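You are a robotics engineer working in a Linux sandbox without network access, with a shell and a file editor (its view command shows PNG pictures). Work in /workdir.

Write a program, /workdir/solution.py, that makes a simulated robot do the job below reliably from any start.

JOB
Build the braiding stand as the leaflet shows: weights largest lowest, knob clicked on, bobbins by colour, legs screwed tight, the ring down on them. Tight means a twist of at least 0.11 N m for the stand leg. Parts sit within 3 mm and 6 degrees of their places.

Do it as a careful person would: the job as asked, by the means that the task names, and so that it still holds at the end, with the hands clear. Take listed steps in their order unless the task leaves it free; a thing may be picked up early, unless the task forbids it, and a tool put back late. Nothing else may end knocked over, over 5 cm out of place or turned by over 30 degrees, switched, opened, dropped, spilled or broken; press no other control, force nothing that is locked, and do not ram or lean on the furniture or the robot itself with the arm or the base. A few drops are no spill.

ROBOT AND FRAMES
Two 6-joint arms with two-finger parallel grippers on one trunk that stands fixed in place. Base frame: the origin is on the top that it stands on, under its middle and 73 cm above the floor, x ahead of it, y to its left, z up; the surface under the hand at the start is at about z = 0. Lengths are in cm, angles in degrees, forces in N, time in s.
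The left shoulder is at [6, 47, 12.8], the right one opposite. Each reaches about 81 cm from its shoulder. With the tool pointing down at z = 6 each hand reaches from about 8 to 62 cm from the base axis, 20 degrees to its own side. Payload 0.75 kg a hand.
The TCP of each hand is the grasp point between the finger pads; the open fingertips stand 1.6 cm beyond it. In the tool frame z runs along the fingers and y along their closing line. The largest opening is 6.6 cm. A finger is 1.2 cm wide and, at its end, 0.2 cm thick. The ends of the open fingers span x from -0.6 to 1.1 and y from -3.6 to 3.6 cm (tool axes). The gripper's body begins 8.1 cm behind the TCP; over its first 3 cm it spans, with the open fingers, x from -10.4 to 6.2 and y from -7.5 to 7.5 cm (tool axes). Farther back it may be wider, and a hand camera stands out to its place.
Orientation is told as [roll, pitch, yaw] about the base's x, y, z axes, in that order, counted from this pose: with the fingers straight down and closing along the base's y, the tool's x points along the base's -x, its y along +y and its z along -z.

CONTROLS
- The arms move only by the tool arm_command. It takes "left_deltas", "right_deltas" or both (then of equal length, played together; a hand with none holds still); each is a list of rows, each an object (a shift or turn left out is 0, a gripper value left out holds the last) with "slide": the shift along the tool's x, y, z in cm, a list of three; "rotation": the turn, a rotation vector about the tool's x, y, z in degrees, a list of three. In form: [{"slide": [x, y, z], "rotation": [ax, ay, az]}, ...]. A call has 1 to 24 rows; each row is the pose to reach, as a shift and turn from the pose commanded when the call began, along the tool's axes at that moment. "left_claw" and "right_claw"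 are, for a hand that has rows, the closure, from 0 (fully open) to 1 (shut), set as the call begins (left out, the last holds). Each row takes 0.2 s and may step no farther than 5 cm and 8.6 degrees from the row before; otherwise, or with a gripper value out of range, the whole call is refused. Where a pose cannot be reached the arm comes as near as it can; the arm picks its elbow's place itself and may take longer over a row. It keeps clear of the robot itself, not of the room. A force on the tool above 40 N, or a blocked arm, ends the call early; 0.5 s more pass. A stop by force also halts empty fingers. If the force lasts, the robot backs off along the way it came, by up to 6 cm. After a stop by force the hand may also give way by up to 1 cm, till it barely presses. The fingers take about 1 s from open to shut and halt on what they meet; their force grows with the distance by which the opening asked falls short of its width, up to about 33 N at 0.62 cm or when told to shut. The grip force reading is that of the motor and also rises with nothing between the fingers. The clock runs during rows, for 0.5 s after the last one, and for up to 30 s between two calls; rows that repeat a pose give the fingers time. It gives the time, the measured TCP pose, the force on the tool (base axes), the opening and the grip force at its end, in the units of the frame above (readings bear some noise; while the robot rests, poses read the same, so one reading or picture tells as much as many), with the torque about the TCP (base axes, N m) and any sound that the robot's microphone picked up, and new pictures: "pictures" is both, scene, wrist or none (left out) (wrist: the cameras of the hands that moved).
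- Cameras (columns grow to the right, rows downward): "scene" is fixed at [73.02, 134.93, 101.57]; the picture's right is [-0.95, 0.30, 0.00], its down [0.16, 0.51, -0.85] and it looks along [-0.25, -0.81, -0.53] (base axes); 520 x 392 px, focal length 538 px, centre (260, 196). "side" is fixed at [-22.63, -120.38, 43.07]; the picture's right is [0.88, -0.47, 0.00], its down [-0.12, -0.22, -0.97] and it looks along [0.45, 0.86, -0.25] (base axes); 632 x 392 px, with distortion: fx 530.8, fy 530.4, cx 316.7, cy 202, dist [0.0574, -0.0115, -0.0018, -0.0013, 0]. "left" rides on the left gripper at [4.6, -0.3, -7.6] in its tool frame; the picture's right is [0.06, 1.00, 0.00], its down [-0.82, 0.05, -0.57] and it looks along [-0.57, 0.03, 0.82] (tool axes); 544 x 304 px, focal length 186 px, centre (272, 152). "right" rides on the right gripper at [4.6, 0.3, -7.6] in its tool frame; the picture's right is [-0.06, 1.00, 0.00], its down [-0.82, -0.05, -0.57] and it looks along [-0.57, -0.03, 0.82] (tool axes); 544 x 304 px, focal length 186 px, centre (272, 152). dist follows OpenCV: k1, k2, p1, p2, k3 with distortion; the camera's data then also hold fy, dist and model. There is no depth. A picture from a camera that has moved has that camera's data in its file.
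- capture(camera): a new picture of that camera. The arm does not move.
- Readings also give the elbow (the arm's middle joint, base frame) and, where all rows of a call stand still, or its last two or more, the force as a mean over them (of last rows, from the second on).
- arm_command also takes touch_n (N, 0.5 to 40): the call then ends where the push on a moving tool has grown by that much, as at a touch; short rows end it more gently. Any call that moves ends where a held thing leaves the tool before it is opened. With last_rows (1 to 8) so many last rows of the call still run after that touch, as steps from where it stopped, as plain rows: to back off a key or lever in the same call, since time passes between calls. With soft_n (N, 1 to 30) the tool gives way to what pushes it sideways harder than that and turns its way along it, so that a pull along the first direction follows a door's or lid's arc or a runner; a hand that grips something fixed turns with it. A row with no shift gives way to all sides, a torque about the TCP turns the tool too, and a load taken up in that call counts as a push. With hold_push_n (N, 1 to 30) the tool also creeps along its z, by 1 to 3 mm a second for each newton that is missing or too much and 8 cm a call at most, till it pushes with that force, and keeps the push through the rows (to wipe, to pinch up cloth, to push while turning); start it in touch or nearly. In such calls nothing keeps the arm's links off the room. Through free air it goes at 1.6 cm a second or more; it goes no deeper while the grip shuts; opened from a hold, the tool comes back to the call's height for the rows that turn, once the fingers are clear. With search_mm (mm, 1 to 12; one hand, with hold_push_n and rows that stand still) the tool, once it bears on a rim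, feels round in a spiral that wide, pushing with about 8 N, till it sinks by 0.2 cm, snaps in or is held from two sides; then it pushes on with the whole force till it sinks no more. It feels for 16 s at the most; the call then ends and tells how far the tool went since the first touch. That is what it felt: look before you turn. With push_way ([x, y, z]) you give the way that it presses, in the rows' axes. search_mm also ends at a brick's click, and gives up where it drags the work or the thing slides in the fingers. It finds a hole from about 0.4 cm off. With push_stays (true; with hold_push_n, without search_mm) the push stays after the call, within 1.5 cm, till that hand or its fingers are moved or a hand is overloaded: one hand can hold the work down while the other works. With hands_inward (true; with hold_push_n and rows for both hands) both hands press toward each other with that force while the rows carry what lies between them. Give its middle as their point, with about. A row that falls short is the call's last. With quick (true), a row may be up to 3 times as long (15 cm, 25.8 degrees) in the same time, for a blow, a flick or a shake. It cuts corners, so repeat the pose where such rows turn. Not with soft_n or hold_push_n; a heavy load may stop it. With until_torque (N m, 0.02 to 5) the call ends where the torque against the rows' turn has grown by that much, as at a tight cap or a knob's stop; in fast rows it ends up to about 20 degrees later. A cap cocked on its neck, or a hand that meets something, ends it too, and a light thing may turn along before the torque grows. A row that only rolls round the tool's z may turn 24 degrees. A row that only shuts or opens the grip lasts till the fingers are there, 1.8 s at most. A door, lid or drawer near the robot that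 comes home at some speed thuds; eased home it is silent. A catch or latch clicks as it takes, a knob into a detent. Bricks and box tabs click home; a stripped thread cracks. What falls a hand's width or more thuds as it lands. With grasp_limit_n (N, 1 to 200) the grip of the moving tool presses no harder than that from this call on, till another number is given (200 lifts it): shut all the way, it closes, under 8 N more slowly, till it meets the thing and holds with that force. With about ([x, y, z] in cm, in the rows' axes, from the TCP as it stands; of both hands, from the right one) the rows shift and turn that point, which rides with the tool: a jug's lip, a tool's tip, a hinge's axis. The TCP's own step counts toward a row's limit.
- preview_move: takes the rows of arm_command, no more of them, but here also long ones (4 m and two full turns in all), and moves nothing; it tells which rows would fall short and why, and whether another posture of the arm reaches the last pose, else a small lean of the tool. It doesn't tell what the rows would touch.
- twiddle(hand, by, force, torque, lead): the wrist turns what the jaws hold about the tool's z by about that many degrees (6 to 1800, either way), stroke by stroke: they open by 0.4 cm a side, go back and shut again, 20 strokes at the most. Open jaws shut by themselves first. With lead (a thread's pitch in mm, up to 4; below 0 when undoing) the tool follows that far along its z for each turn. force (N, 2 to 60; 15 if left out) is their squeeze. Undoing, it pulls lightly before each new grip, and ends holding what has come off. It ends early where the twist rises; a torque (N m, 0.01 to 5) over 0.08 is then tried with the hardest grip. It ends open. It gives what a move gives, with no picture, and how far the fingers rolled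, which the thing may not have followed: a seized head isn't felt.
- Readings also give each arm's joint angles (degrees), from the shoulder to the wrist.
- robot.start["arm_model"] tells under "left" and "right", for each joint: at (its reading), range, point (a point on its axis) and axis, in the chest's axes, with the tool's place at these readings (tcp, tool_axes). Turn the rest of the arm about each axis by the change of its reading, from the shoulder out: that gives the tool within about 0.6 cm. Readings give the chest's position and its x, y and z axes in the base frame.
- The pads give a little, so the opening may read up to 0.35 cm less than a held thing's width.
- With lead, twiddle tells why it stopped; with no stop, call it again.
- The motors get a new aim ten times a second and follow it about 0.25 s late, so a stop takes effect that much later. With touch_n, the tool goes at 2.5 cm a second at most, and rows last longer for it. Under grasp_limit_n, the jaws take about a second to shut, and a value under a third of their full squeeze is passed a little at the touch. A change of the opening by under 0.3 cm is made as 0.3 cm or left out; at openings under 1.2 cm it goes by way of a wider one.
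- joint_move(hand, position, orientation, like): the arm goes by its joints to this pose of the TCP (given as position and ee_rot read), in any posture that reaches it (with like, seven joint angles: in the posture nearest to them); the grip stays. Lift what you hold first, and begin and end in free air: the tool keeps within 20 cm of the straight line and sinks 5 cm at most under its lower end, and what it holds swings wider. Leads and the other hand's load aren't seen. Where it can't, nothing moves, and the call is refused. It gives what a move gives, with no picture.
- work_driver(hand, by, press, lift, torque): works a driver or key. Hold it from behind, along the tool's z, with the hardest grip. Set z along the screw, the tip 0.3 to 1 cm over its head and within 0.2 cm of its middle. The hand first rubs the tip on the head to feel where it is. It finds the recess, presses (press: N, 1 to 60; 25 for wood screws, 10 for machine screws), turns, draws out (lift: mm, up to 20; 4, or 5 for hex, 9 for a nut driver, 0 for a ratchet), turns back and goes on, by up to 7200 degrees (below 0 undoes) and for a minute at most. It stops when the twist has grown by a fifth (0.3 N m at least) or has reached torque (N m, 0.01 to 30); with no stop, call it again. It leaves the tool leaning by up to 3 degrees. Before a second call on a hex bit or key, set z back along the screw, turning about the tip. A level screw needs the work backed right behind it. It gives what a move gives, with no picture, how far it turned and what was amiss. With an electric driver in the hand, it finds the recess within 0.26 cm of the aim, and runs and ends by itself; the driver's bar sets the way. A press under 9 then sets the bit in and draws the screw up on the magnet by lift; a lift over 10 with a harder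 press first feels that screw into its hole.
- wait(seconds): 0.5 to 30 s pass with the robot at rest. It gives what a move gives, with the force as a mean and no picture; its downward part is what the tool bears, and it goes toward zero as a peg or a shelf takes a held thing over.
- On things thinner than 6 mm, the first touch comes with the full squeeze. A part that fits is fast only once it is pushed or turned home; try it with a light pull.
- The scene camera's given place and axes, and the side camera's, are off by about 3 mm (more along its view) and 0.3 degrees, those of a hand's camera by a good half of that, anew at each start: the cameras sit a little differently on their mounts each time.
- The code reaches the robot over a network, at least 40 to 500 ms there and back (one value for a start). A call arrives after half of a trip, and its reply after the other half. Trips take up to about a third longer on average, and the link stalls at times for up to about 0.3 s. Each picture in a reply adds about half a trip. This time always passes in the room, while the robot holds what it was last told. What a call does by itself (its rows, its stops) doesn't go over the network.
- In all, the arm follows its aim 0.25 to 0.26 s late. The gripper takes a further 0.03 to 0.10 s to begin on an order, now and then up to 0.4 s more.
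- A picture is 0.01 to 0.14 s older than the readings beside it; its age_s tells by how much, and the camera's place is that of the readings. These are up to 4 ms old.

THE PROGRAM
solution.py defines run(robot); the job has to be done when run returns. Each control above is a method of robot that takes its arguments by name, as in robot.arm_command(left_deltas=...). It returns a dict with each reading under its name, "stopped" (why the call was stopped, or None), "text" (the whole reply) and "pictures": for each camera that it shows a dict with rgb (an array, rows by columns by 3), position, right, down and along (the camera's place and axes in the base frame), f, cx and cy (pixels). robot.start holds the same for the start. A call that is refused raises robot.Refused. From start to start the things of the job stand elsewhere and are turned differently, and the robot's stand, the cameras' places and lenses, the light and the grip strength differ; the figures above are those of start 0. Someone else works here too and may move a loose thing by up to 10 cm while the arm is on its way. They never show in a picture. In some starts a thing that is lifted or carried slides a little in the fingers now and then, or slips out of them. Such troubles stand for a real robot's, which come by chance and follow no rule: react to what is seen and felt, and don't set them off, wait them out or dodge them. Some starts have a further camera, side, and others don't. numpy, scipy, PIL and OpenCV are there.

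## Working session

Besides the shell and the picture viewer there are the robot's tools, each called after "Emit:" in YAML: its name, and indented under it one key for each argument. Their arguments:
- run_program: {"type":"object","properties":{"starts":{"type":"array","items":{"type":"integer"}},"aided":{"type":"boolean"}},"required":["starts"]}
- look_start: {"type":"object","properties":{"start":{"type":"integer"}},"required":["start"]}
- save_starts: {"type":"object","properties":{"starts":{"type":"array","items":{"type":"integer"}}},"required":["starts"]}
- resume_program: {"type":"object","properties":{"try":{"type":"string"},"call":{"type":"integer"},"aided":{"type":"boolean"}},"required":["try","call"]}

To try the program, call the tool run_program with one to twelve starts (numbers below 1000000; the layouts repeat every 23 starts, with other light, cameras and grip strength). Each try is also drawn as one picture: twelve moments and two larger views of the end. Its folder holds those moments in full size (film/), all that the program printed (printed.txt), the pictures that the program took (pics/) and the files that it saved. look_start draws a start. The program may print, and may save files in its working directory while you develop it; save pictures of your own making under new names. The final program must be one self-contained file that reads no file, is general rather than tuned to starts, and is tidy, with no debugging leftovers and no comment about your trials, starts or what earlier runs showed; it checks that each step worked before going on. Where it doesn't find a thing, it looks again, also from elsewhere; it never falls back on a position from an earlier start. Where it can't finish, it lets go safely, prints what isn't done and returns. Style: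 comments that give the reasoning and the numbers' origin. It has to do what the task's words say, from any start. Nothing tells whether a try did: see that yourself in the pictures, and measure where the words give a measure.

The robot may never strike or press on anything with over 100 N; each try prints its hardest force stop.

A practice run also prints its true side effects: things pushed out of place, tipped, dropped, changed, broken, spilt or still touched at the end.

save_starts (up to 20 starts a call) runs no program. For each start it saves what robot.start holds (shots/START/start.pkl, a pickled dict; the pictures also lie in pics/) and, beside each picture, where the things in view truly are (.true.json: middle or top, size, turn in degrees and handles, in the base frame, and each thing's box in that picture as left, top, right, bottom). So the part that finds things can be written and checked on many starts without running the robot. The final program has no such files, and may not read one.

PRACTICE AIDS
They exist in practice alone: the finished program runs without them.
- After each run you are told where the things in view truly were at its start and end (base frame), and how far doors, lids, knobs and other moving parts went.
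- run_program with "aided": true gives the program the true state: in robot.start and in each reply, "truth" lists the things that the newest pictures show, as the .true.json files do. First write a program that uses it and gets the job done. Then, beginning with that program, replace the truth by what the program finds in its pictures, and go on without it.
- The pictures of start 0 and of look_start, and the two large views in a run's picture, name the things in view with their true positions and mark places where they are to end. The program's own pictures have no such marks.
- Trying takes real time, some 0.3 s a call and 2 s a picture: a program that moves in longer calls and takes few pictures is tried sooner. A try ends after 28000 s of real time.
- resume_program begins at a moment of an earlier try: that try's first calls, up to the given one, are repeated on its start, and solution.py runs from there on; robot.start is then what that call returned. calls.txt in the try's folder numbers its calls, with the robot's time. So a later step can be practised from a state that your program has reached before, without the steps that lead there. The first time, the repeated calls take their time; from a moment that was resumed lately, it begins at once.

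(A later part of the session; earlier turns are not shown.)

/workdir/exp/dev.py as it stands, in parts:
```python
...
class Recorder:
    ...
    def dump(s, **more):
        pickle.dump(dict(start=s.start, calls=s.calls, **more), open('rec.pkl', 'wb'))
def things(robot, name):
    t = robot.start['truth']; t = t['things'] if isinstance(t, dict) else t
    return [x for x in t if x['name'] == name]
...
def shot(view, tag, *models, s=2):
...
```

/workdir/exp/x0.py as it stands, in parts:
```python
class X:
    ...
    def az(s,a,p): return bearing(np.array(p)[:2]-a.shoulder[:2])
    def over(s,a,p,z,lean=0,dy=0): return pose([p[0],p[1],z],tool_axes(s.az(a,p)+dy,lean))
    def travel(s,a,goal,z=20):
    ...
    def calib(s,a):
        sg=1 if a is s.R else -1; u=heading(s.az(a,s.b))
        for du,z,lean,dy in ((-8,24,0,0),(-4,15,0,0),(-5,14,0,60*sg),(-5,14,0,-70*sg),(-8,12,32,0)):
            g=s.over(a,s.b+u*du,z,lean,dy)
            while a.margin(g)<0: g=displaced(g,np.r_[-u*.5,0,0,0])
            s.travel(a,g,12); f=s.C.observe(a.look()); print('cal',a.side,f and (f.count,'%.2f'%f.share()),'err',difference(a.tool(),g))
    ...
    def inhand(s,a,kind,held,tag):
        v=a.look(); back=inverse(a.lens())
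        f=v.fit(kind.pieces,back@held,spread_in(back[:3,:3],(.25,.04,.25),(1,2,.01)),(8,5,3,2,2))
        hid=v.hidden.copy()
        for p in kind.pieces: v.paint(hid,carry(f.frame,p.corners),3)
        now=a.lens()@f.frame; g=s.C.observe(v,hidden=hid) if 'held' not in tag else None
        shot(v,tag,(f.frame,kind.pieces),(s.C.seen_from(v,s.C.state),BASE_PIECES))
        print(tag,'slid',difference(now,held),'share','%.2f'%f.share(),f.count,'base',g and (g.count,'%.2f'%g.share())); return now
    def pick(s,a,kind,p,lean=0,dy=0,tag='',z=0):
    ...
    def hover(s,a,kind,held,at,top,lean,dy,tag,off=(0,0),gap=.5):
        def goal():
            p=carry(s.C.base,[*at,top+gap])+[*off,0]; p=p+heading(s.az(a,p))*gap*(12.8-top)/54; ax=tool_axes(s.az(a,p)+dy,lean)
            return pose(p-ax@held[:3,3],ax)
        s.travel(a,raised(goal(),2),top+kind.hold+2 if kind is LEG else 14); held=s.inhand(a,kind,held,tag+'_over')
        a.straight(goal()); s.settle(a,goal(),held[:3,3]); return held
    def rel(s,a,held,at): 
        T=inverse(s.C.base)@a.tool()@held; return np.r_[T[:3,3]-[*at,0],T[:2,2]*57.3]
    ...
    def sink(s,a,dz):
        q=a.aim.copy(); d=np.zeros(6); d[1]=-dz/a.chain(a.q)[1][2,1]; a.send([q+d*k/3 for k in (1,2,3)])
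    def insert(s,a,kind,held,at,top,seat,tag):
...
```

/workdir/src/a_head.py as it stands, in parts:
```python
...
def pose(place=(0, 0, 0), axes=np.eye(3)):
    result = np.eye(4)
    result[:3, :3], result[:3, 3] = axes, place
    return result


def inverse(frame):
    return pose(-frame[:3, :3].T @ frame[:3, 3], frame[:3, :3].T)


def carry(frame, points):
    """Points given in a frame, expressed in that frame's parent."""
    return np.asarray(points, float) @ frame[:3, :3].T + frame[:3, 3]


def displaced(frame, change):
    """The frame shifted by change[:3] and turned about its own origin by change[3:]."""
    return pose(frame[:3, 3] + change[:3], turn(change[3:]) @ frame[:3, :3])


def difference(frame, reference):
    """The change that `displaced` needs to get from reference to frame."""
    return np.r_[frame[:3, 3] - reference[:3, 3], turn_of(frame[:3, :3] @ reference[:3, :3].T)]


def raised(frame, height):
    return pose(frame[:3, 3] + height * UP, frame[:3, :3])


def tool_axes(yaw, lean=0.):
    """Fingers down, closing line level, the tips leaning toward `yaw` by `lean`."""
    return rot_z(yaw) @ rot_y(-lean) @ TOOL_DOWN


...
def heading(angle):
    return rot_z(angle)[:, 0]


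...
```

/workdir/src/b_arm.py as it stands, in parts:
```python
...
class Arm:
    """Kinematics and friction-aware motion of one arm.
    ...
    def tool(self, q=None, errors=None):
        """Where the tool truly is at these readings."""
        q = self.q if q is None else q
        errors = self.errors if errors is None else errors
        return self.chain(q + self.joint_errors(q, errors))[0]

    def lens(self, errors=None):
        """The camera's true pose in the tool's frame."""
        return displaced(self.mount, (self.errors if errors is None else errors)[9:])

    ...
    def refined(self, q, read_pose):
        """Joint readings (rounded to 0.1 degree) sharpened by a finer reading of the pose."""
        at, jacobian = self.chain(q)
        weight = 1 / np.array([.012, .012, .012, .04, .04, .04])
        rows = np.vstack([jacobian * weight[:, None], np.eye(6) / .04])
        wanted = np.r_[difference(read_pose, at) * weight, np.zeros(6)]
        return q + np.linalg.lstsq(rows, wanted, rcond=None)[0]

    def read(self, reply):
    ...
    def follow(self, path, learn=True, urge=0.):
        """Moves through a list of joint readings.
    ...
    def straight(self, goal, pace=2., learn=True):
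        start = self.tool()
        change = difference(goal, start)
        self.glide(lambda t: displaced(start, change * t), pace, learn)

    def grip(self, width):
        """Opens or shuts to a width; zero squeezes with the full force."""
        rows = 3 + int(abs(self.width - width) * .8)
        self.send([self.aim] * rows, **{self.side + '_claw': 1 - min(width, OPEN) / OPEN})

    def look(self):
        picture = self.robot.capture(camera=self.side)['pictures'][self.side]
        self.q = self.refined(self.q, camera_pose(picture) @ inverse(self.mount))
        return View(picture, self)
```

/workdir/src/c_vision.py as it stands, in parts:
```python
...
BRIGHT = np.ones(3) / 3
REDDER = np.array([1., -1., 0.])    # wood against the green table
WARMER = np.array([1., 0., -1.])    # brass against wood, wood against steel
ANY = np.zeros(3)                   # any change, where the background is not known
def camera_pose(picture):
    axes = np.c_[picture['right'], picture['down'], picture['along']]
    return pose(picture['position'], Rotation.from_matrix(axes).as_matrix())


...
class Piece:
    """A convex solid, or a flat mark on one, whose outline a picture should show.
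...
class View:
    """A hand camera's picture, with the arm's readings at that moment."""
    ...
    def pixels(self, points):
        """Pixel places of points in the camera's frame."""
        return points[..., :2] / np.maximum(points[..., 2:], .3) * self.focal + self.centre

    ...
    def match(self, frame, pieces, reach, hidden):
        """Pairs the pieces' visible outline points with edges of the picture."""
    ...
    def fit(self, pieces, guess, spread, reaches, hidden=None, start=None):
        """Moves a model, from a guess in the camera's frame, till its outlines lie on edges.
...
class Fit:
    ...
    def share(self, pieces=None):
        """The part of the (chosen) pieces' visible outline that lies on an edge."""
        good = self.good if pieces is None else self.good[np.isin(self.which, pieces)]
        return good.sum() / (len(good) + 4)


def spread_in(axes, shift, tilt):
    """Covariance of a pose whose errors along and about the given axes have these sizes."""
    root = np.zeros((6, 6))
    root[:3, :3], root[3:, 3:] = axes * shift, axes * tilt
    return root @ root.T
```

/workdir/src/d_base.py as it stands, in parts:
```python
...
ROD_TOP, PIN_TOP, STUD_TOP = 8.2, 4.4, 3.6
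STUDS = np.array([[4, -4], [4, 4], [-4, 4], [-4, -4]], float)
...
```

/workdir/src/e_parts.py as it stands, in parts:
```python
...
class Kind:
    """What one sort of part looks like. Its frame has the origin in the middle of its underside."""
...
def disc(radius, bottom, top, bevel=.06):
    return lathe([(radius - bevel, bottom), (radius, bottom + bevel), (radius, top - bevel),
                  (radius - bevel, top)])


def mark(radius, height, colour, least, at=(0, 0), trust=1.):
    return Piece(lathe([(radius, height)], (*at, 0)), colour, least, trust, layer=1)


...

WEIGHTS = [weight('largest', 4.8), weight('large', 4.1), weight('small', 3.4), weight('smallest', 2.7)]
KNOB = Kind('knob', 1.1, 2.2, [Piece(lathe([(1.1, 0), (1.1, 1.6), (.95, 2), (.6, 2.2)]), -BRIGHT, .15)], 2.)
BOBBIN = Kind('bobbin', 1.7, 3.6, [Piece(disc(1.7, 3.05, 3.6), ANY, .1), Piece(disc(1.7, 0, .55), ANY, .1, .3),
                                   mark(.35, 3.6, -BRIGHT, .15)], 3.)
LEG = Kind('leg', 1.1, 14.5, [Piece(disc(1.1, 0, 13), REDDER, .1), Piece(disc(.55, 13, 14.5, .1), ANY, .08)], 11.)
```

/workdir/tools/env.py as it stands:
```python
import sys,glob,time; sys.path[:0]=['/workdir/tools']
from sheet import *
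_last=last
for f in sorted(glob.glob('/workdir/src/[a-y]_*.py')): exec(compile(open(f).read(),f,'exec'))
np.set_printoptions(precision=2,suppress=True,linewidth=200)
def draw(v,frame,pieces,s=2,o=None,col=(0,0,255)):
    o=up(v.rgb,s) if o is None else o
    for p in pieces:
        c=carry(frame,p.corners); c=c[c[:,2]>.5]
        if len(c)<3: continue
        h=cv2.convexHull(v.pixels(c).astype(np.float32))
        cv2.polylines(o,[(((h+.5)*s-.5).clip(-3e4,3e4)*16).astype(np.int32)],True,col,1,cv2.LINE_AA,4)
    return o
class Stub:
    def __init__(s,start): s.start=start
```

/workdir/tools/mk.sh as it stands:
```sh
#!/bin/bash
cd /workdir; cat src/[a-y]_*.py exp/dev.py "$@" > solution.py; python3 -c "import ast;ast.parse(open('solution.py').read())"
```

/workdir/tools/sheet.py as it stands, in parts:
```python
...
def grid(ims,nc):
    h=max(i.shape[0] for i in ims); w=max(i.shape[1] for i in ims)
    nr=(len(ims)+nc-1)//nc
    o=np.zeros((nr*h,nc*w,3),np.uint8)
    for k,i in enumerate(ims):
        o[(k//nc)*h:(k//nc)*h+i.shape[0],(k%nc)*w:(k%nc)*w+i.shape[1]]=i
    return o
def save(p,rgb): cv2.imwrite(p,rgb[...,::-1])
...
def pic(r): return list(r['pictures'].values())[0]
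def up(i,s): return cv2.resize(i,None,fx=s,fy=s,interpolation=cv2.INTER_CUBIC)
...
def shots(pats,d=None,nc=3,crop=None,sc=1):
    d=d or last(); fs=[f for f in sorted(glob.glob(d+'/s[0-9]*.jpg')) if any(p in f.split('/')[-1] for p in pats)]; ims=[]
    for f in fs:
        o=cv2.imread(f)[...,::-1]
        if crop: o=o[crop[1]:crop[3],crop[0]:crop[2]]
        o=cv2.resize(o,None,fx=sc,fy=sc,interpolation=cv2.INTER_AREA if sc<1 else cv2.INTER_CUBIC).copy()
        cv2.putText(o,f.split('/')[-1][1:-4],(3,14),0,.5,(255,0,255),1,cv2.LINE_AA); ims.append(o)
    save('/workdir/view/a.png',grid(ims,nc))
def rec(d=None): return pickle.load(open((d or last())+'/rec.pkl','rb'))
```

Emit:
run_program:
  starts: [8]
  aided: true

```text
start 8: the program ran to its end; ended at 449 s after 291 calls; force stops 0; side effects: none; picture: runs/014_start8/film.png
truly, at the start (base frame, cm): braiding stand base middle [25.3, -1.6, 4.1], turned -6.0 degrees; largest counterweight middle [49.5, -26.5, 0.6], turned -89.0 degrees; large counterweight middle [18.9, -33.8, 0.6], turned -27.0 degrees; small counterweight middle [39.5, -30.5, 0.6], turned -82.0 degrees; smallest counterweight middle [40.9, -16.6, 0.6], turned -179.0 degrees; braiding bobbin middle [31.5, -24.7, 1.8], turned -97.0 degrees; braiding bobbin middle [28.0, -37.9, 1.8], turned 49.0 degrees; braiding bobbin middle [25.7, -18.5, 1.8], turned -84.0 degrees; braiding bobbin middle [41.8, -23.7, 1.8], turned -8.0 degrees; braiding bobbin middle [42.9, -43.3, 1.8], turned 28.0 degrees; braiding bobbin middle [15.2, -19.8, 1.8], turned 79.0 degrees; braiding bobbin middle [29.5, -30.7, 1.8], turned -98.0 degrees; braiding bobbin middle [34.4, -18.7, 1.8], turned -98.0 degrees; top ring middle [41.8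, 22.9, 0.8], turned -175.0 degrees; weight knob middle [56.9, -29.8, 1.1], turned 84.0 degrees; stand leg middle [27.4, 32.4, 8.7], turned -125.0 degrees
truly, at the end (base frame, cm): braiding stand base middle [25.3, -1.6, 4.1], turned -6.0 degrees; largest counterweight middle [25.4, -1.6, 2.8], turned -47.0 degrees; large counterweight middle [25.4, -1.6, 4.0], turned -7.0 degrees; small counterweight middle [43.4, -35.2, 0.6], turned -80.0 degrees; smallest counterweight middle [25.4, -1.6, 5.2], turned -157.0 degrees; braiding bobbin middle [16.5, 2.4, 4.0], turned -60.0 degrees; braiding bobbin middle [28.0, -37.9, 1.8], turned 49.0 degrees; braiding bobbin middle [25.8, -19.5, 1.8], turned -81.0 degrees; braiding bobbin middle [21.4, -10.4, 4.0], turned 29.0 degrees; braiding bobbin middle [21.6, -17.3, 1.8], turned -116.0 degrees; braiding bobbin middle [15.2, -19.8, 1.8], turned 79.0 degrees; braiding bobbin middle [34.2, -5.7, 4.0], turned -82.0 degrees; braiding bobbin middle [14.9, -6.4, 3.8], turned -21.0 degrees; top ring middle [41.8, 22.9, 0.8], turned -175.0 degrees; weight knob middle [25.3, -1.6, 8.2], turned 138.0 degrees; stand leg middle [27.4, 32.4, 8.7], turned -125.0 degrees
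0.  ] share 0.64 75 base None
bob_over slid [-0.15  0.    0.49  0.15  0.57  0.  ] share 0.76 90 base (320, '0.91')
 settle 5/5
hover [ 0.06  0.04  4.85 -0.41 -0.27] [0.11 0.62 0.43 0.1  0.23 0.03]
low [ 0.05 -0.02  4.02 -0.1   0.41] [0.7 1.3 1.8]
seat [ 0.27  0.33  3.37 -0.89 -0.99] [-1.6 -3.8 21.1]
bob_seat slid [ 0.03 -0.   -0.07 -0.21  3.52  0.  ] share 0.76 87 base (313, '0.89')
bob_pre at [ 41.32 -23.75  -0.22] share 0.72 104
 settle 6/-30 2/2
width 3.02 33.5
bob_held slid [-0.1   0.01  0.29  0.2   2.76 -0.  ] share 0.64 81 base None
bob_over slid [-0.    0.01 -0.03 -0.01 -0.25  0.  ] share 0.67 85 base (301, '0.82')
 settle 12/-2 3/-0
hover [0.13 0.05 4.9  0.18 2.95] [0.11 0.63 0.43 0.1  0.22 0.03]
low [ 0.14 -0.02  4.23  0.28  3.8 ] [-1.7 -3.6  6.6]
sink [0.16 0.05 4.09 0.45 4.09] [-2.6 -6.4 11.5]
seat [0.11 0.28 2.43 0.19 3.63] [0.2 2.7 2.8]
bob_seat slid [ 0.04  0.   -0.09 -0.09  1.52  0.  ] share 0.65 82 base (339, '0.79')
bob_pre at [ 34.   -18.58  -0.31] share 0.84 119
 settle 20/-27 11/7
width 3.0 33.1
bob_held slid [-0.    0.01  0.79  0.13  4.18  0.  ] share 0.81 101 base None
bob_over slid [-0.01  0.    0.02 -0.14  0.13  0.  ] share 0.78 97 base (227, '0.77')
 settle 5/4
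hover [0.19 0.13 4.86 0.66 4.  ] [0.11 0.63 0.43 0.09 0.23 0.02]
low [ 0.2  -0.04  3.92  0.86  5.15] [0.  0.3 2. ]
seat [0.17 0.49 3.48 0.74 3.33] [-0.6 -0.6 19.5]
bob_seat slid [-0.06 -0.   -0.04 -0.2   1.14  0.  ] share 0.62 75 base (187, '0.78')
bob_pre at [ 30.87 -24.76  -0.08] share 0.70 101
 settle 1/-36 1/-5
width 3.08 33.1
bob_held slid [-0.07  0.03  0.29  0.17 -1.69 -0.  ] share 0.79 104 base None
bob_over slid [ 0.01  0.    0.    0.1   0.12 -0.  ] share 0.82 106 base (179, '0.61')
 settle 9/-2 11/7 10/6 9/3 12/4 11/0 15/-3 6/-0
hover [ 0.16  0.07  4.9  -0.25 -1.52] [0.1  0.63 0.43 0.08 0.23 0.02]
low [ 0.1  -0.03  4.09 -0.09 -0.63] [-1.5 -2.4  2.7]
seat [ 0.11  0.01  2.26 -0.08 -0.54] [-0.6  1.1  3.4]
bob_seat slid [ 0.    0.   -0.01 -0.07  0.06  0.  ] share 0.74 96 base None
bob_pre at [ 29.02 -30.5   -0.32] share 0.82 117
 settle 3/-29 3/7
width 3.05 32.8
bob_held slid [-0.14  0.    0.77  0.05  3.96  0.  ] share 0.81 101 base None
bob_over slid [ 0.    0.01  0.01 -0.2   0.1   0.  ] share 0.80 100 base None
 settle 7/-3 4/-8
hover [0.29 0.12 4.98 2.19 3.77] [0.1  0.62 0.43 0.07 0.23 0.01]
low [ 0.19 -0.06  3.92  2.85  4.86] [-2.1 -2.   1.2]
seat [0.55 0.56 3.56 2.03 3.29] [-0.4 -0.8 17.1]
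bob_seat slid [ 0.14  0.01 -0.42  0.26 -1.97 -0.  ] share 0.66 84 base None
```

```bash
cd /workdir && tail -n +11 $(ls -d runs/* | tail -1)/printed.txt | grep -v -e _held -e width
```

```text
largest_pre at [ 48.85 -26.78   0.05] share 0.91 241
 settle 4/-30 9/5
largest_over slid [-0.02 -0.    0.09 -0.09 -0.72 -0.  ] share 0.92 225 base (245, '0.88')
 settle 24/2 27/5 27/5 27/5 20/5 2/3
hover [ 0.    0.02  8.67 -0.8  -1.31] [0.13 0.68 0.46 0.2  0.22 0.08]
low [ 0.08 -0.02  7.59 -0.71 -0.2 ] [-0.6 -2.7 -0.3]
seat [ 0.08 -0.    2.3  -0.92 -0.  ] [0.5 1.3 2.4]
large_pre at [ 18.15 -33.8   -0.23] share 0.95 211
 settle 6/-28 9/5
large_over slid [-0.03 -0.    0.06 -0.01 -1.58 -0.  ] share 0.95 186 base (234, '0.82')
 settle 9/12 8/12 4/3
hover [ 0.12  0.09  8.67 -0.33 -0.77] [0.12 0.52 0.5  0.14 0.25 0.06]
low [ 0.09 -0.03  7.63  0.05  0.49] [-1.5 -4.2 -1.4]
seat [ 0.06 -0.05  3.4   0.    0.72] [-1.2  0.9  1.1]
small_pre at [ 38.77 -30.69  -0.08] share 0.97 187
 settle 17/-25 20/-1 12/2 12/2 12/2 12/2
small_over slid [-0.05 -0.02 -0.   -0.14 -0.27  0.  ] share 0.29 28 base (286, '0.84')
 settle 5/-11
hover [ 0.19  0.1   8.81 -0.21 -0.45] [0.11 0.56 0.47 0.12 0.24 0.05]
low [0.1  0.04 7.96 0.1  0.57] [-1.5 -4.7  6.5]
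sink [0.11 0.05 7.95 0.27 0.72] [-3.8 -9.8  8.5]
sink [0.11 0.05 7.96 0.28 0.76] [ -5.5 -11.8  14.6]
stopped in row 3 (right hand): it sank and bears again, or is held from two sides; the commanded pose is now the measured one [[-1.29, 0.98, -3.55]]
search [-1.3   0.87  4.43  0.56  1.39] [-1.8 -3.3  0.8]
seat [-1.37  0.87  4.53  0.74  1.47] [ 0.2  0.9 -3.1]
smallest_pre at [ 40.46 -16.83  -0.09] share 0.92 143
 settle 12/-34 6/-10
smallest_over slid [-0.03  0.    0.07 -0.55 -1.16 -0.  ] share 0.85 106 base (277, '0.84')
 settle 8/-5 4/-1
hover [ 0.25  0.07  8.71  0.08 -0.97] [0.11 0.58 0.49 0.1  0.26 0.04]
low [ 0.3   0.07  8.04  0.16 -0.36] [-0.8 -2.3  5.7]
sink [ 0.31  0.1   8.04  0.15 -0.39] [-1.8 -4.5  9.5]
sink [ 0.29  0.12  8.04  0.06 -0.39] [-1.4 -3.6 13.4]
stopped in row 3 (right hand): it sank and bears again, or is held from two sides; the commanded pose is now the measured one [[-0.22, 0.02, -3.58]]
search [ 0.08  0.06  4.45 -0.1   0.87] [-0.6 -3.2 -1.1]
seat [ 0.1   0.06  5.97 -0.26  0.64] [-0.9 -2.6 -7.1]
knob_pre at [ 56.4  -30.08  -0.3 ] share 0.89 57
 settle 10/-49 9/-7
knob_over slid [-0.02  0.    0.02 -0.12  0.03  0.  ] share 0.92 45 base (268, '0.81')
 settle 12/-52 7/-22 5/-20 15/-26 18/21 8/-32 3/23 5/1
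hover [-0.03  0.01  8.69 -0.08  0.19] [0.11 0.61 0.45 0.1  0.23 0.03]
low [-0.02 -0.07  7.85  0.11  1.22] [-2.  -4.8  2.3]
0 [0.04 0.05 7.76 0.01 1.03] [-1.  -1.9  2.1] []
1 [ 0.05  0.12  7.59 -0.01  0.96] [1.  0.4 2.9] []
2 [ 0.04  0.1   7.29 -0.07  0.78] [1.2 1.5 3.2] []
3 [ 0.05  0.11  7.12 -0.08  0.73] [1.3 1.3 2.5] []
4 [ 0.06  0.11  6.87 -0.06  0.8 ] [-0.4  0.8  4.3] []
5 [ 0.08  0.17  6.87 -0.12  0.62] [0.4 0.5 9.5] []
6 [ 0.08  0.18  6.85 -0.15  0.55] [-1.8 -3.7 13.1] []
7 [ 0.09  0.19  6.84 -0.25  0.39] [-0.3 -2.2 16. ] []
8 [ 0.09  0.2   6.83 -0.27  0.27] [-1.5 -3.9 17.6] []
9 [ 0.07  0.18  6.72 -0.3   0.14] [-3.8 -5.1 18.4] [('heard', 'snap')]
10 [ 0.1   0.24  6.63 -0.38 -0.17] [-1.6 -4.5 19. ] []
11 [ 0.1   0.29  6.55 -0.42 -0.35] [-2.2 -5.9 20. ] []
12 [ 0.11  0.29  6.53 -0.43 -0.39] [-3.3 -7.4 22.1] []
13 [ 0.14  0.37  6.37 -0.51 -0.72] [-3.4 -6.  22.6] []
knob_seat slid [ 0.14 -0.   -0.42 -0.05  0.4   0.  ] share 0.61 30 base (300, '0.82')
bob_pre at [ 42.36 -43.35  -0.05] share 0.50 73
 settle 2/-30 4/4
bob_over slid [-0.15  0.    0.49  0.15  0.57  0.  ] share 0.76 90 base (320, '0.91')
 settle 5/5
hover [ 0.06  0.04  4.85 -0.41 -0.27] [0.11 0.62 0.43 0.1  0.23 0.03]
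low [ 0.05 -0.02  4.02 -0.1   0.41] [0.7 1.3 1.8]
seat [ 0.27  0.33  3.37 -0.89 -0.99] [-1.6 -3.8 21.1]
bob_seat slid [ 0.03 -0.   -0.07 -0.21  3.52  0.  ] share 0.76 87 base (313, '0.89')
bob_pre at [ 41.32 -23.75  -0.22] share 0.72 104
 settle 6/-30 2/2
bob_over slid [-0.    0.01 -0.03 -0.01 -0.25  0.  ] share 0.67 85 base (301, '0.82')
 settle 12/-2 3/-0
hover [0.13 0.05 4.9  0.18 2.95] [0.11 0.63 0.43 0.1  0.22 0.03]
low [ 0.14 -0.02  4.23  0.28  3.8 ] [-1.7 -3.6  6.6]
sink [0.16 0.05 4.09 0.45 4.09] [-2.6 -6.4 11.5]
seat [0.11 0.28 2.43 0.19 3.63] [0.2 2.7 2.8]
bob_seat slid [ 0.04  0.   -0.09 -0.09  1.52  0.  ] share 0.65 82 base (339, '0.79')
bob_pre at [ 34.   -18.58  -0.31] share 0.84 119
 settle 20/-27 11/7
bob_over slid [-0.01  0.    0.02 -0.14  0.13  0.  ] share 0.78 97 base (227, '0.77')
 settle 5/4
hover [0.19 0.13 4.86 0.66 4.  ] [0.11 0.63 0.43 0.09 0.23 0.02]
low [ 0.2  -0.04  3.92  0.86  5.15] [0.  0.3 2. ]
seat [0.17 0.49 3.48 0.74 3.33] [-0.6 -0.6 19.5]
bob_seat slid [-0.06 -0.   -0.04 -0.2   1.14  0.  ] share 0.62 75 base (187, '0.78')
bob_pre at [ 30.87 -24.76  -0.08] share 0.70 101
 settle 1/-36 1/-5
bob_over slid [ 0.01  0.    0.    0.1   0.12 -0.  ] share 0.82 106 base (179, '0.61')
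 settle 9/-2 11/7 10/6 9/3 12/4 11/0 15/-3 6/-0
hover [ 0.16  0.07  4.9  -0.25 -1.52] [0.1  0.63 0.43 0.08 0.23 0.02]
low [ 0.1  -0.03  4.09 -0.09 -0.63] [-1.5 -2.4  2.7]
seat [ 0.11  0.01  2.26 -0.08 -0.54] [-0.6  1.1  3.4]
bob_seat slid [ 0.    0.   -0.01 -0.07  0.06  0.  ] share 0.74 96 base None
bob_pre at [ 29.02 -30.5   -0.32] share 0.82 117
 settle 3/-29 3/7
bob_over slid [ 0.    0.01  0.01 -0.2   0.1   0.  ] share 0.80 100 base None
 settle 7/-3 4/-8
hover [0.29 0.12 4.98 2.19 3.77] [0.1  0.62 0.43 0.07 0.23 0.01]
low [ 0.19 -0.06  3.92  2.85  4.86] [-2.1 -2.   1.2]
seat [0.55 0.56 3.56 2.03 3.29] [-0.4 -0.8 17.1]
bob_seat slid [ 0.14  0.01 -0.42  0.26 -1.97 -0.  ] share 0.66 84 base None
```

```bash
cd /workdir && python3 -c "
import sys; sys.path[:0]=['tools']
from sheet import *
shots(['small_','knob','end','bob'],crop=(370,0,720,380),nc=7,sc=.7)"; grep -e small_held -e width $(ls -d runs/* | tail -1)/printed.txt | head -7
```

```text
width 4.73 32.4
width 3.92 32.6
width 0.0 23.1
small_held slid [-0.05 -0.   -0.01 -0.04  0.08  0.  ] share 0.01 1 base None
width 2.55 32.9
width 2.07 32.3
width 2.8 33.0
```

View /workdir/view/a.png

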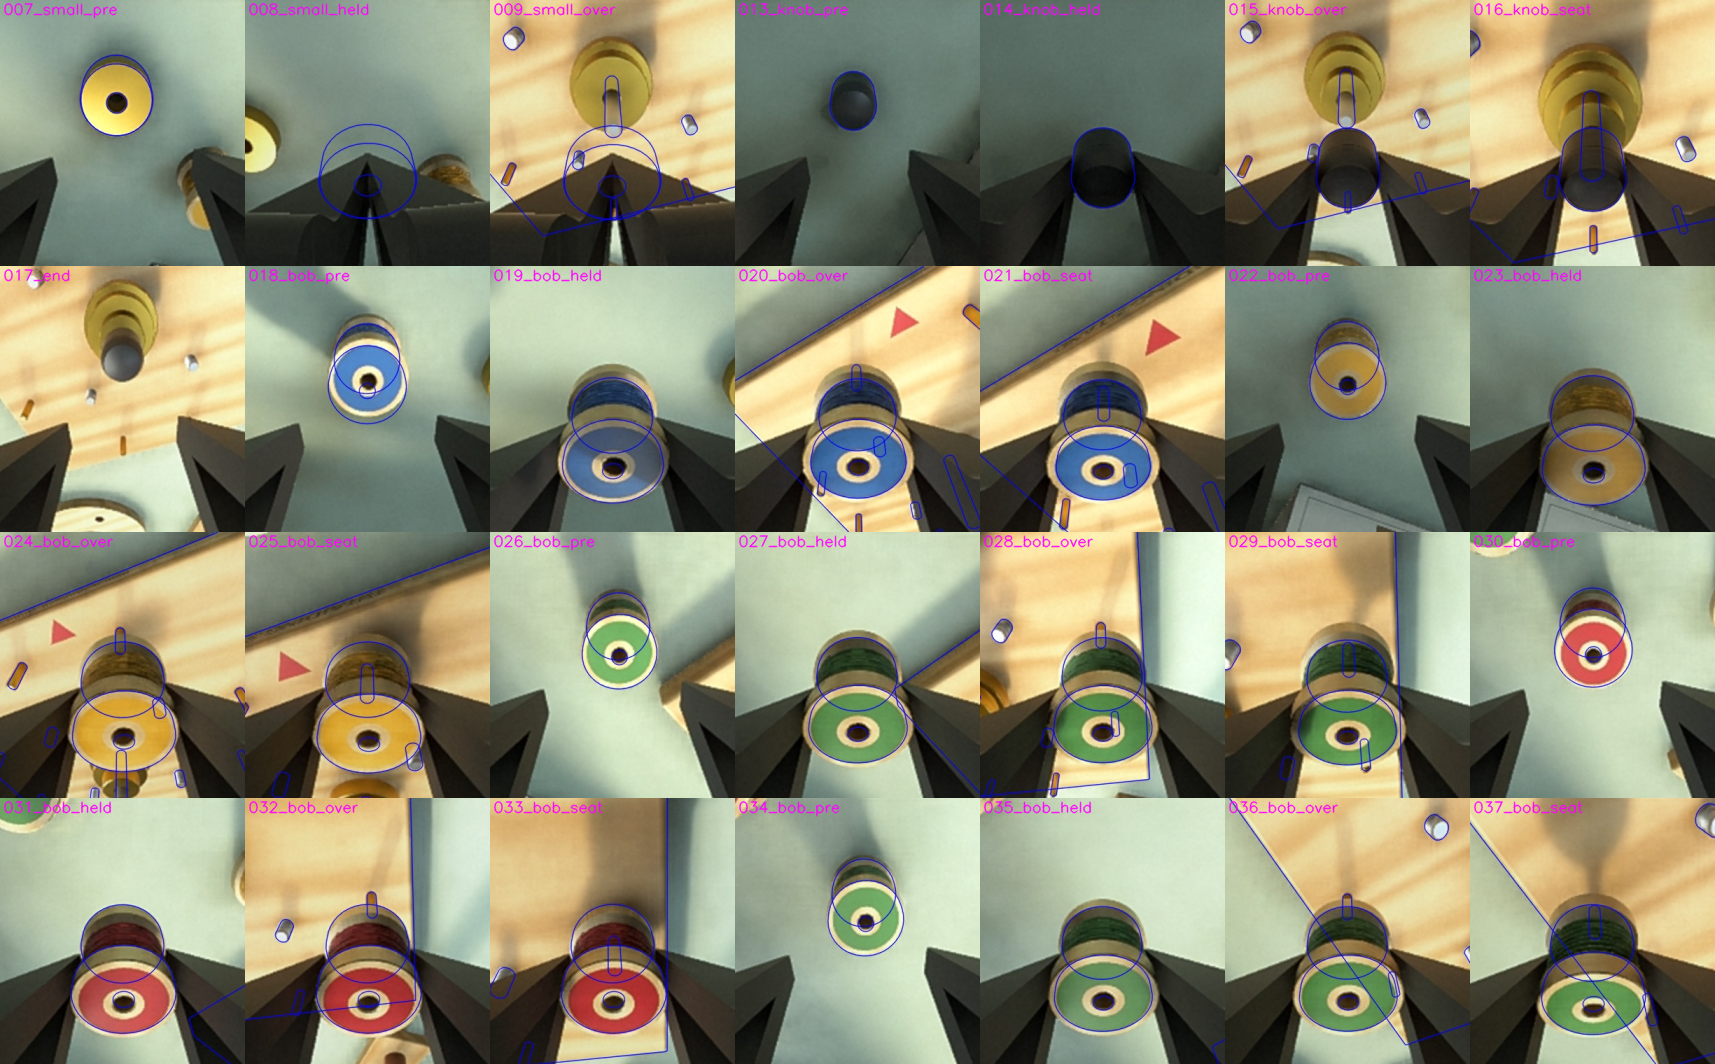

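```bash
cd /workdir && cat >> tools/env.py <<'E'
def views_of(d):
    """(index, picture, last readings) of every capture in a recorded run"""
    r=rec(d); arms={k:Arm(Stub(r['start']),k) for k in ('left','right')}; out=[]
    for i,(n,kw,rp) in enumerate(r['calls']):
        if n=='capture':
            a=arms[kw['camera']]; p=dict(pic(rp)); p['rgb']=cv2.imdecode(p['rgb'],1)
            a.q=a.refined(a.q,camera_pose(p)@inverse(a.mount)); v=View(p,a); v.i=i; v.truth=rp.get('truth'); out.append(v)
        elif 'left_position' in rp:
            for a in arms.values(): a.read(rp)
    return r,arms,out
E
cat > tools/t10.py <<'E'
exec(open('/workdir/tools/env.py').read())
from scipy.optimize import least_squares
r,arms,V=views_of('runs/014_start8')
V=[v for v in V if 2.7<v.width<3.2]
ims=[up(np.clip(v.rgb[80:190,215:330]*(170/np.percentile(v.rgb[80:190,215:330],90)),0,255).astype(np.uint8),5) for v in V[::3][:5]]
save('view/a.png',grid(ims,3))
COL=dict(blue=-WARMER,yellow=WARMER,green=-REDDER,red=REDDER)
def pieces(g,c):
    R,f,lo,li,h,t=g
    return [Piece(disc(R,3.6-f,3.6),ANY,.1),Piece(disc(t,f,3.6-f,.01),-BRIGHT,.1),Piece(disc(R,0,f),ANY,.1),mark(lo,3.6,COL[c],.1),mark(li,3.6,-COL[c],.1),mark(h,3.6,-BRIGHT,.15)]
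g=[1.7,.55,1.5,.62,.35,1.45]
for v,c in zip(V[::3],('blue','yellow','green','red','green')):
    P=pieces(g,c); a=v.arm; back=inverse(a.lens()); held=inverse(pose([0,0,3],tool_axes(0,10)))
    F=[v.fit(P,back@held,spread_in(back[:3,:3],(.5,.1,.5),(1,3,.01)),(6,4,3,2,2),start=back@displaced(held,[dx,0,dz,0,0,0])) for dx in (-.4,0,.4) for dz in (-.4,0,.4)]
    f=max(F,key=lambda f:f.share()); print(c,v.width,[round(x.share(),2).item() for x in F],difference(a.lens()@f.frame,held))
    pts,n,tg,wh,tr=v.match(f.frame,P,3,v.hidden); miss=((tg-v.pixels(carry(f.frame,pts)))*n).sum(1)*carry(f.frame,pts)[:,2]/v.focal
    print('   ',[(k,int((wh==k).sum()),round(float(np.median(miss[(wh==k)&(tr>0)])),3),round(float(f.share([k])),2)) for k in range(len(P))])
E
python3 tools/t10.py 2>&1 | grep -v -i warn
```

```text
blue 2.8 [0.24, 0.37, 0.47, 0.34, 0.48, 0.51, 0.67, 0.56, 0.52] [ 0.57  0.07 -0.03 -0.26  6.91  0.  ]
    [(0, 48, -0.002, 0.69), (1, 45, -0.041, 0.69), (2, 55, 0.005, 0.8), (3, 46, 0.003, 0.5), (4, 36, 0.002, 0.6), (5, 20, -0.082, 0.12)]
yellow 3.02 [0.23, 0.36, 0.56, 0.34, 0.56, 0.61, 0.68, 0.63, 0.41] [ 0.4   0.07 -0.25  0.44  1.09  0.  ]
    [(0, 54, 0.014, 0.4), (1, 43, -0.016, 0.31), (2, 54, -0.0, 0.9), (3, 54, -0.008, 0.93), (4, 39, 0.038, 0.53), (5, 22, -0.02, 0.69)]
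green 3.0 [0.2, 0.34, 0.55, 0.31, 0.47, 0.51, 0.55, 0.54, 0.47] [-0.37  0.04  1.1  -0.31  3.47 -0.  ]
    [(0, 52, -0.03, 0.93), (1, 38, -0.058, 0.14), (2, 43, 0.053, 0.53), (3, 51, 0.027, 0.49), (4, 32, 0.007, 0.56), (5, 18, -0.109, 0.09)]
red 3.08 [0.34, 0.34, 0.41, 0.5, 0.47, 0.51, 0.47, 0.41, 0.31] [ 0.17  0.09  0.11 -0.29  2.03 -0.  ]
    [(0, 55, -0.075, 0.13), (1, 42, -0.09, 0.22), (2, 50, -0.001, 0.8), (3, 53, -0.001, 0.93), (4, 36, 0.073, 0.0), (5, 20, 0.008, 0.83)]
green 3.05 [0.32, 0.35, 0.57, 0.3, 0.52, 0.49, 0.56, 0.48, 0.48] [-0.47  0.03  1.09 -0.12  3.62 -0.  ]
    [(0, 54, -0.022, 0.93), (1, 38, 0.063, 0.26), (2, 42, 0.025, 0.59), (3, 52, 0.03, 0.46), (4, 31, 0.021, 0.49), (5, 18, -0.102, 0.14)]
```

View /workdir/view/a.png

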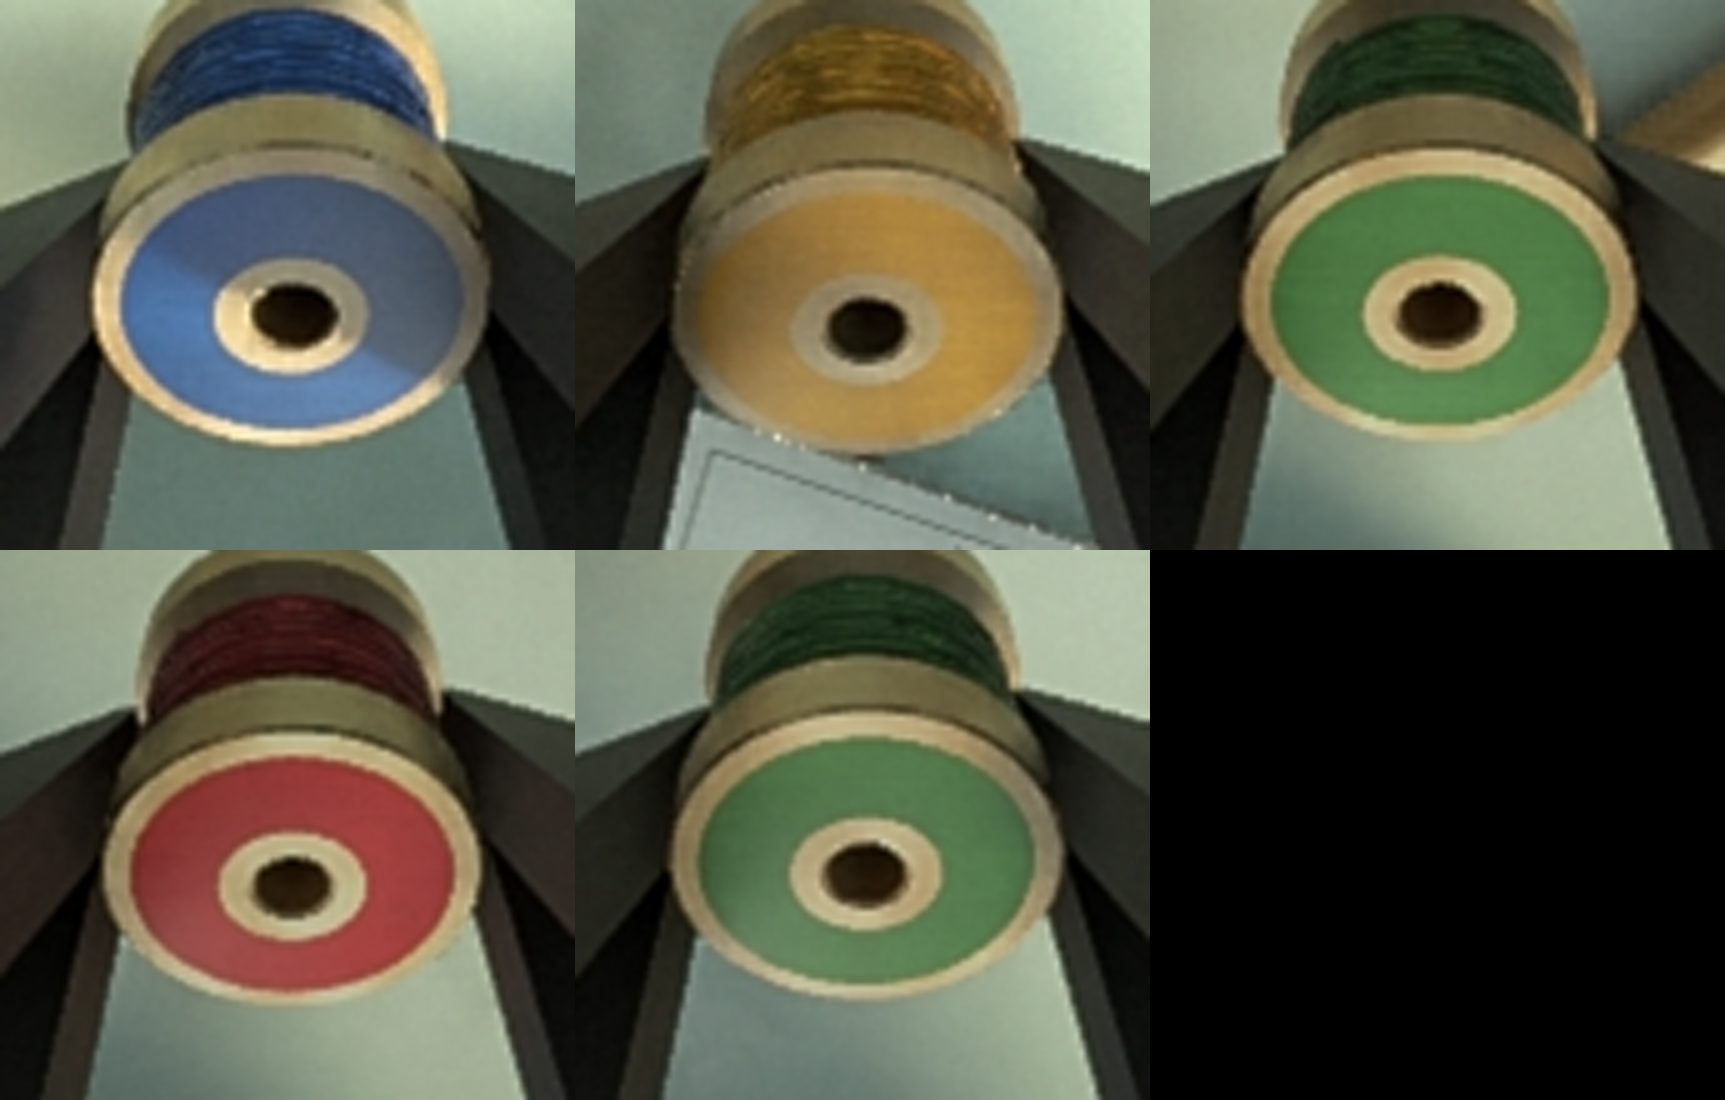

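```bash
cd /workdir && cat > tools/t10.py <<'E'
exec(open('/workdir/tools/env.py').read())
from scipy.optimize import least_squares
r,arms,V=views_of('runs/014_start8')
V=[v for v in V if 2.7<v.width<3.2]
COL=dict(blue=-WARMER,yellow=WARMER,green=-REDDER,red=REDDER)
def pieces(g,c):
    R,f,lo,li,h,t,f2,rim=g
    return [Piece(disc(R,3.6-f,3.6),ANY,.1),Piece(disc(t,f2,3.6-f,.01),-BRIGHT,.1),Piece(disc(R,0,f2),ANY,.1),mark(lo,3.6,COL[c],.1),mark(li,3.6,-COL[c],.1),mark(h,3.6,-BRIGHT,.15),mark(rim,3.6,ANY,.1)]
g=np.array([1.7,.7,1.45,.675,.35,1.45,.7,1.67]); D=[]
for v,c in zip(V[::3],('blue','yellow','green','red','green')):
    P=pieces(g,c); a=v.arm; back=inverse(a.lens()); held=inverse(pose([0,0,3],tool_axes(0,10)))
    F=[v.fit(P,back@held,spread_in(back[:3,:3],(.5,.1,.5),(1,3,.01)),(6,4,3,2,2),start=back@displaced(held,[dx,0,dz,0,0,0])) for dx in (-.4,0,.4) for dz in (-.4,0,.4)]
    f=max(F,key=lambda f:f.share()); print(c,v.width,[round(x.share(),2).item() for x in F],difference(a.lens()@f.frame,held)); D.append([v,c,f.frame,back,held])
def score(g,show=False):
    s=0
    for d in D:
        v,c,fr,back,held=d; P=pieces(g,c)
        f=v.fit(P,back@held,spread_in(back[:3,:3],(.5,.1,.5),(1,3,.01)),(3,2,2),start=fr)
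        pts,n,tg,wh,tr=v.match(f.frame,P,2,v.hidden); miss=((tg-v.pixels(carry(f.frame,pts)))*n).sum(1)
        s+=np.mean(np.where(tr>0,np.exp(-miss**2/.5),0))
        if show: d[2]=f.frame; print(c,[round(float(f.share([k])),2) for k in range(len(P))],difference(inverse(back)@f.frame,held))
    return s/len(D)
best=score(g)
for st in (.08,.04,.04,.02,.02,.01):
    for k in range(1,8):
        for sg in (1,-1):
            h=g.copy(); h[k]+=sg*st; s=score(h)
            if s>best: best,g=s,h
    print(g,best)
score(g,True)
save('view/a.png',grid([draw(v,fr,pieces(g,c),5)[330:950,1050:1650] for v,c,fr,_,_ in D[:3]],3))
E
python3 tools/t10.py 2>&1 | grep -v -i warn
```

```text
blue 2.8 [0.17, 0.31, 0.49, 0.31, 0.58, 0.66, 0.67, 0.87, 0.7] [ 0.54  0.08 -0.3   0.07 -0.03 -0.  ]
yellow 3.02 [0.3, 0.36, 0.5, 0.36, 0.52, 0.74, 0.78, 0.79, 0.53] [ 0.4   0.07 -0.28  0.15  0.22 -0.  ]
green 3.0 [0.14, 0.25, 0.47, 0.33, 0.35, 0.5, 0.5, 0.81, 0.62] [ 0.52  0.09 -0.21 -0.31  0.2  -0.  ]
red 3.08 [0.33, 0.26, 0.47, 0.53, 0.79, 0.63, 0.77, 0.63, 0.42] [ 0.18  0.08 -0.04 -0.13  0.25 -0.  ]
green 3.05 [0.28, 0.31, 0.5, 0.54, 0.46, 0.6, 0.81, 0.65, 0.65] [ 0.42  0.09 -0.21 -0.2   0.22 -0.  ]
[1.7  0.78 1.45 0.68 0.35 1.37 0.7  1.67] 0.7297689988638182
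[1.7  0.82 1.41 0.68 0.35 1.37 0.7  1.67] 0.7730676068512125
[1.7  0.82 1.41 0.68 0.35 1.37 0.7  1.67] 0.7730676068512125
[1.7  0.82 1.43 0.68 0.35 1.37 0.68 1.67] 0.7866771752534133
[1.7  0.82 1.43 0.68 0.35 1.35 0.66 1.67] 0.7892088373321064
[1.7  0.82 1.43 0.68 0.34 1.35 0.66 1.66] 0.7910346451450794
blue [0.92, 0.55, 0.87, 0.92, 0.92, 0.85, 0.92] [ 0.54  0.08 -0.32  0.07 -0.16 -0.  ]
yellow [0.82, 0.12, 0.86, 0.88, 0.91, 0.85, 0.82] [ 0.39  0.07 -0.29  0.21 -0.03 -0.  ]
green [0.92, 0.54, 0.82, 0.93, 0.91, 0.85, 0.91] [ 0.52  0.09 -0.22 -0.33  0.03  0.  ]
red [0.82, 0.57, 0.76, 0.93, 0.91, 0.84, 0.83] [ 0.18  0.09 -0.07 -0.26  0.06  0.  ]
green [0.93, 0.5, 0.83, 0.93, 0.91, 0.84, 0.93] [ 0.42  0.09 -0.23 -0.15  0.04 -0.  ]
```

View /workdir/view/a.png

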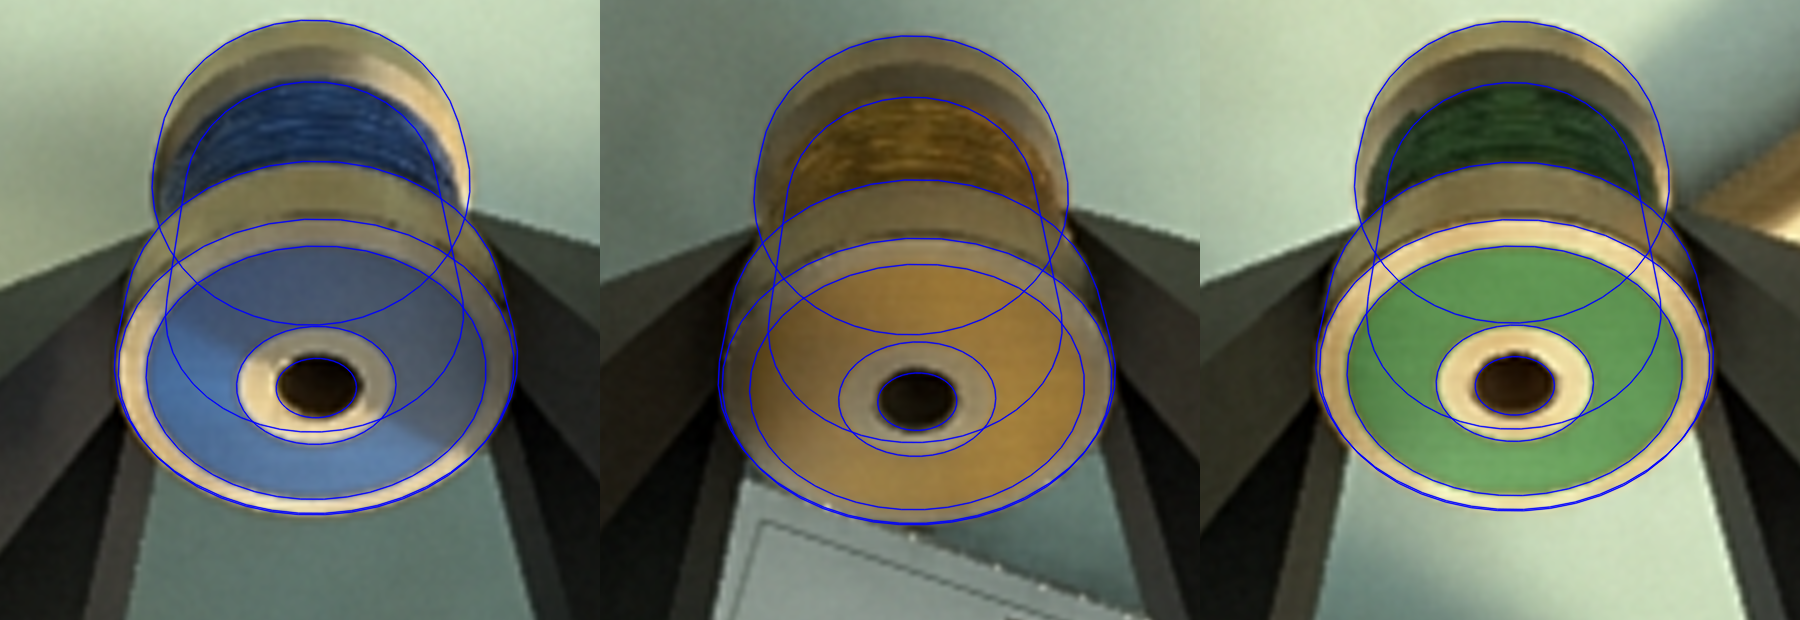

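```bash
cd /workdir && python3 - <<'E'
s=open('src/e_parts.py').read()
a=s.index('BOBBIN = Kind'); b=s.index('LEG = Kind')
s=s[:a]+'''BOBBINS = {colour: bobbin(colour, label) for colour, label in
           dict(yellow=WARMER, red=REDDER, green=-REDDER, blue=-WARMER).items()}
'''+s[b:]
s=s.replace('''WEIGHTS = [''','''def bobbin(name, label):
    pieces = [Piece(disc(1.7, 2.78, 3.6), ANY, .1), Piece(disc(1.5, .9, 2.78)), Piece(disc(1.7, 0, .7), ANY, .1),
              mark(1.66, 3.6, ANY, .1, trust=.3), mark(1.43, 3.6, label, .1), mark(.68, 3.6, -label, .1),
              mark(.34, 3.6, -BRIGHT, .15)]
    return Kind(name + ' bobbin', 1.7, 3.6, pieces, 3.)


WEIGHTS = [''')
open('src/e_parts.py','w').write(s)
E
cat > exp/x3.py <<'E'
def run(robot):
    robot=Recorder(robot)
    try: go(robot)
    finally: robot.dump()
def extra(r): return [(a,b) for a,b in r.items() if not a.startswith(('left','right','chest','time','text','truth','pic'))]
def go(robot):
    x=X(robot); R,L=x.R,x.L
    x.travel(L,pose([30,30,30],tool_axes(0)),26); x.calib(R); x.travel(R,pose([30,-38,30],tool_axes(0)),26); x.calib(L)
    p=things(robot,'stand leg')[0]['centre']
    for du,z,lean in ((-8,30,0),(-10,24,25),(-14,20,50)):
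        x.travel(L,x.over(L,np.array(p)+heading(x.az(L,p))*du,z,lean),22); shot(L.look(),'rack')
    kind=LEG; held=x.pick(L,kind,p,0,0,'leg',1.4)
    L.straight(raised(L.tool(),3)); shot(L.look(),'up')
    at=STUDS[1]
    held=x.hover(L,kind,held,at,STUD_TOP,0,0,'leg'); x.insert(L,kind,held,at,STUD_TOP,None,'leg')
    x.sink(L,.5); print('sink',x.rel(L,held,at),L.force); x.sink(L,.5); print('sink',x.rel(L,held,at),L.force)
    held=x.inhand(L,kind,held,'leg_on'); print(x.rel(L,held,at))
    L.follow([L.q]); L.grip(4); v=L.look(); shot(v,'free'); print([t for t in robot.last_truth if 'leg' in t['name']])
    shot(View(robot.capture(camera='scene')['pictures']['scene'],L),'scene')
    for k in range(8):
        r=robot.twiddle(hand='left',by=360,force=15,torque=.15,lead=1.25); L.read(r); print(k,r['time'],extra(r),x.rel(L,held,at),L.force,r['left_torque'],L.width,L.q[5])
        v=L.look(); shot(v,'tw'); print([(t['centre'],t['yaw'],t['tilt']) for t in robot.last_truth if 'leg' in t['name'] or 'base' in t['name']])
E
tools/mk.sh exp/x0.py exp/x3.py
```

```text
(no output)
```

Emit:
run_program:
  starts: [8]
  aided: true

```text
start 8: the simulator could not run this start; take another
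```

```bash
cd /workdir && tail -n +11 $(ls -d runs/* | tail -1)/printed.txt | cut -c1-600 | head -24;  python3 -c "
import sys; sys.path[:0]=['tools']
from sheet import *
shots(['rack','leg','up','free','scene'],crop=(150,0,950,600),nc=4,sc=.55)"
```

```text
(no output)
```

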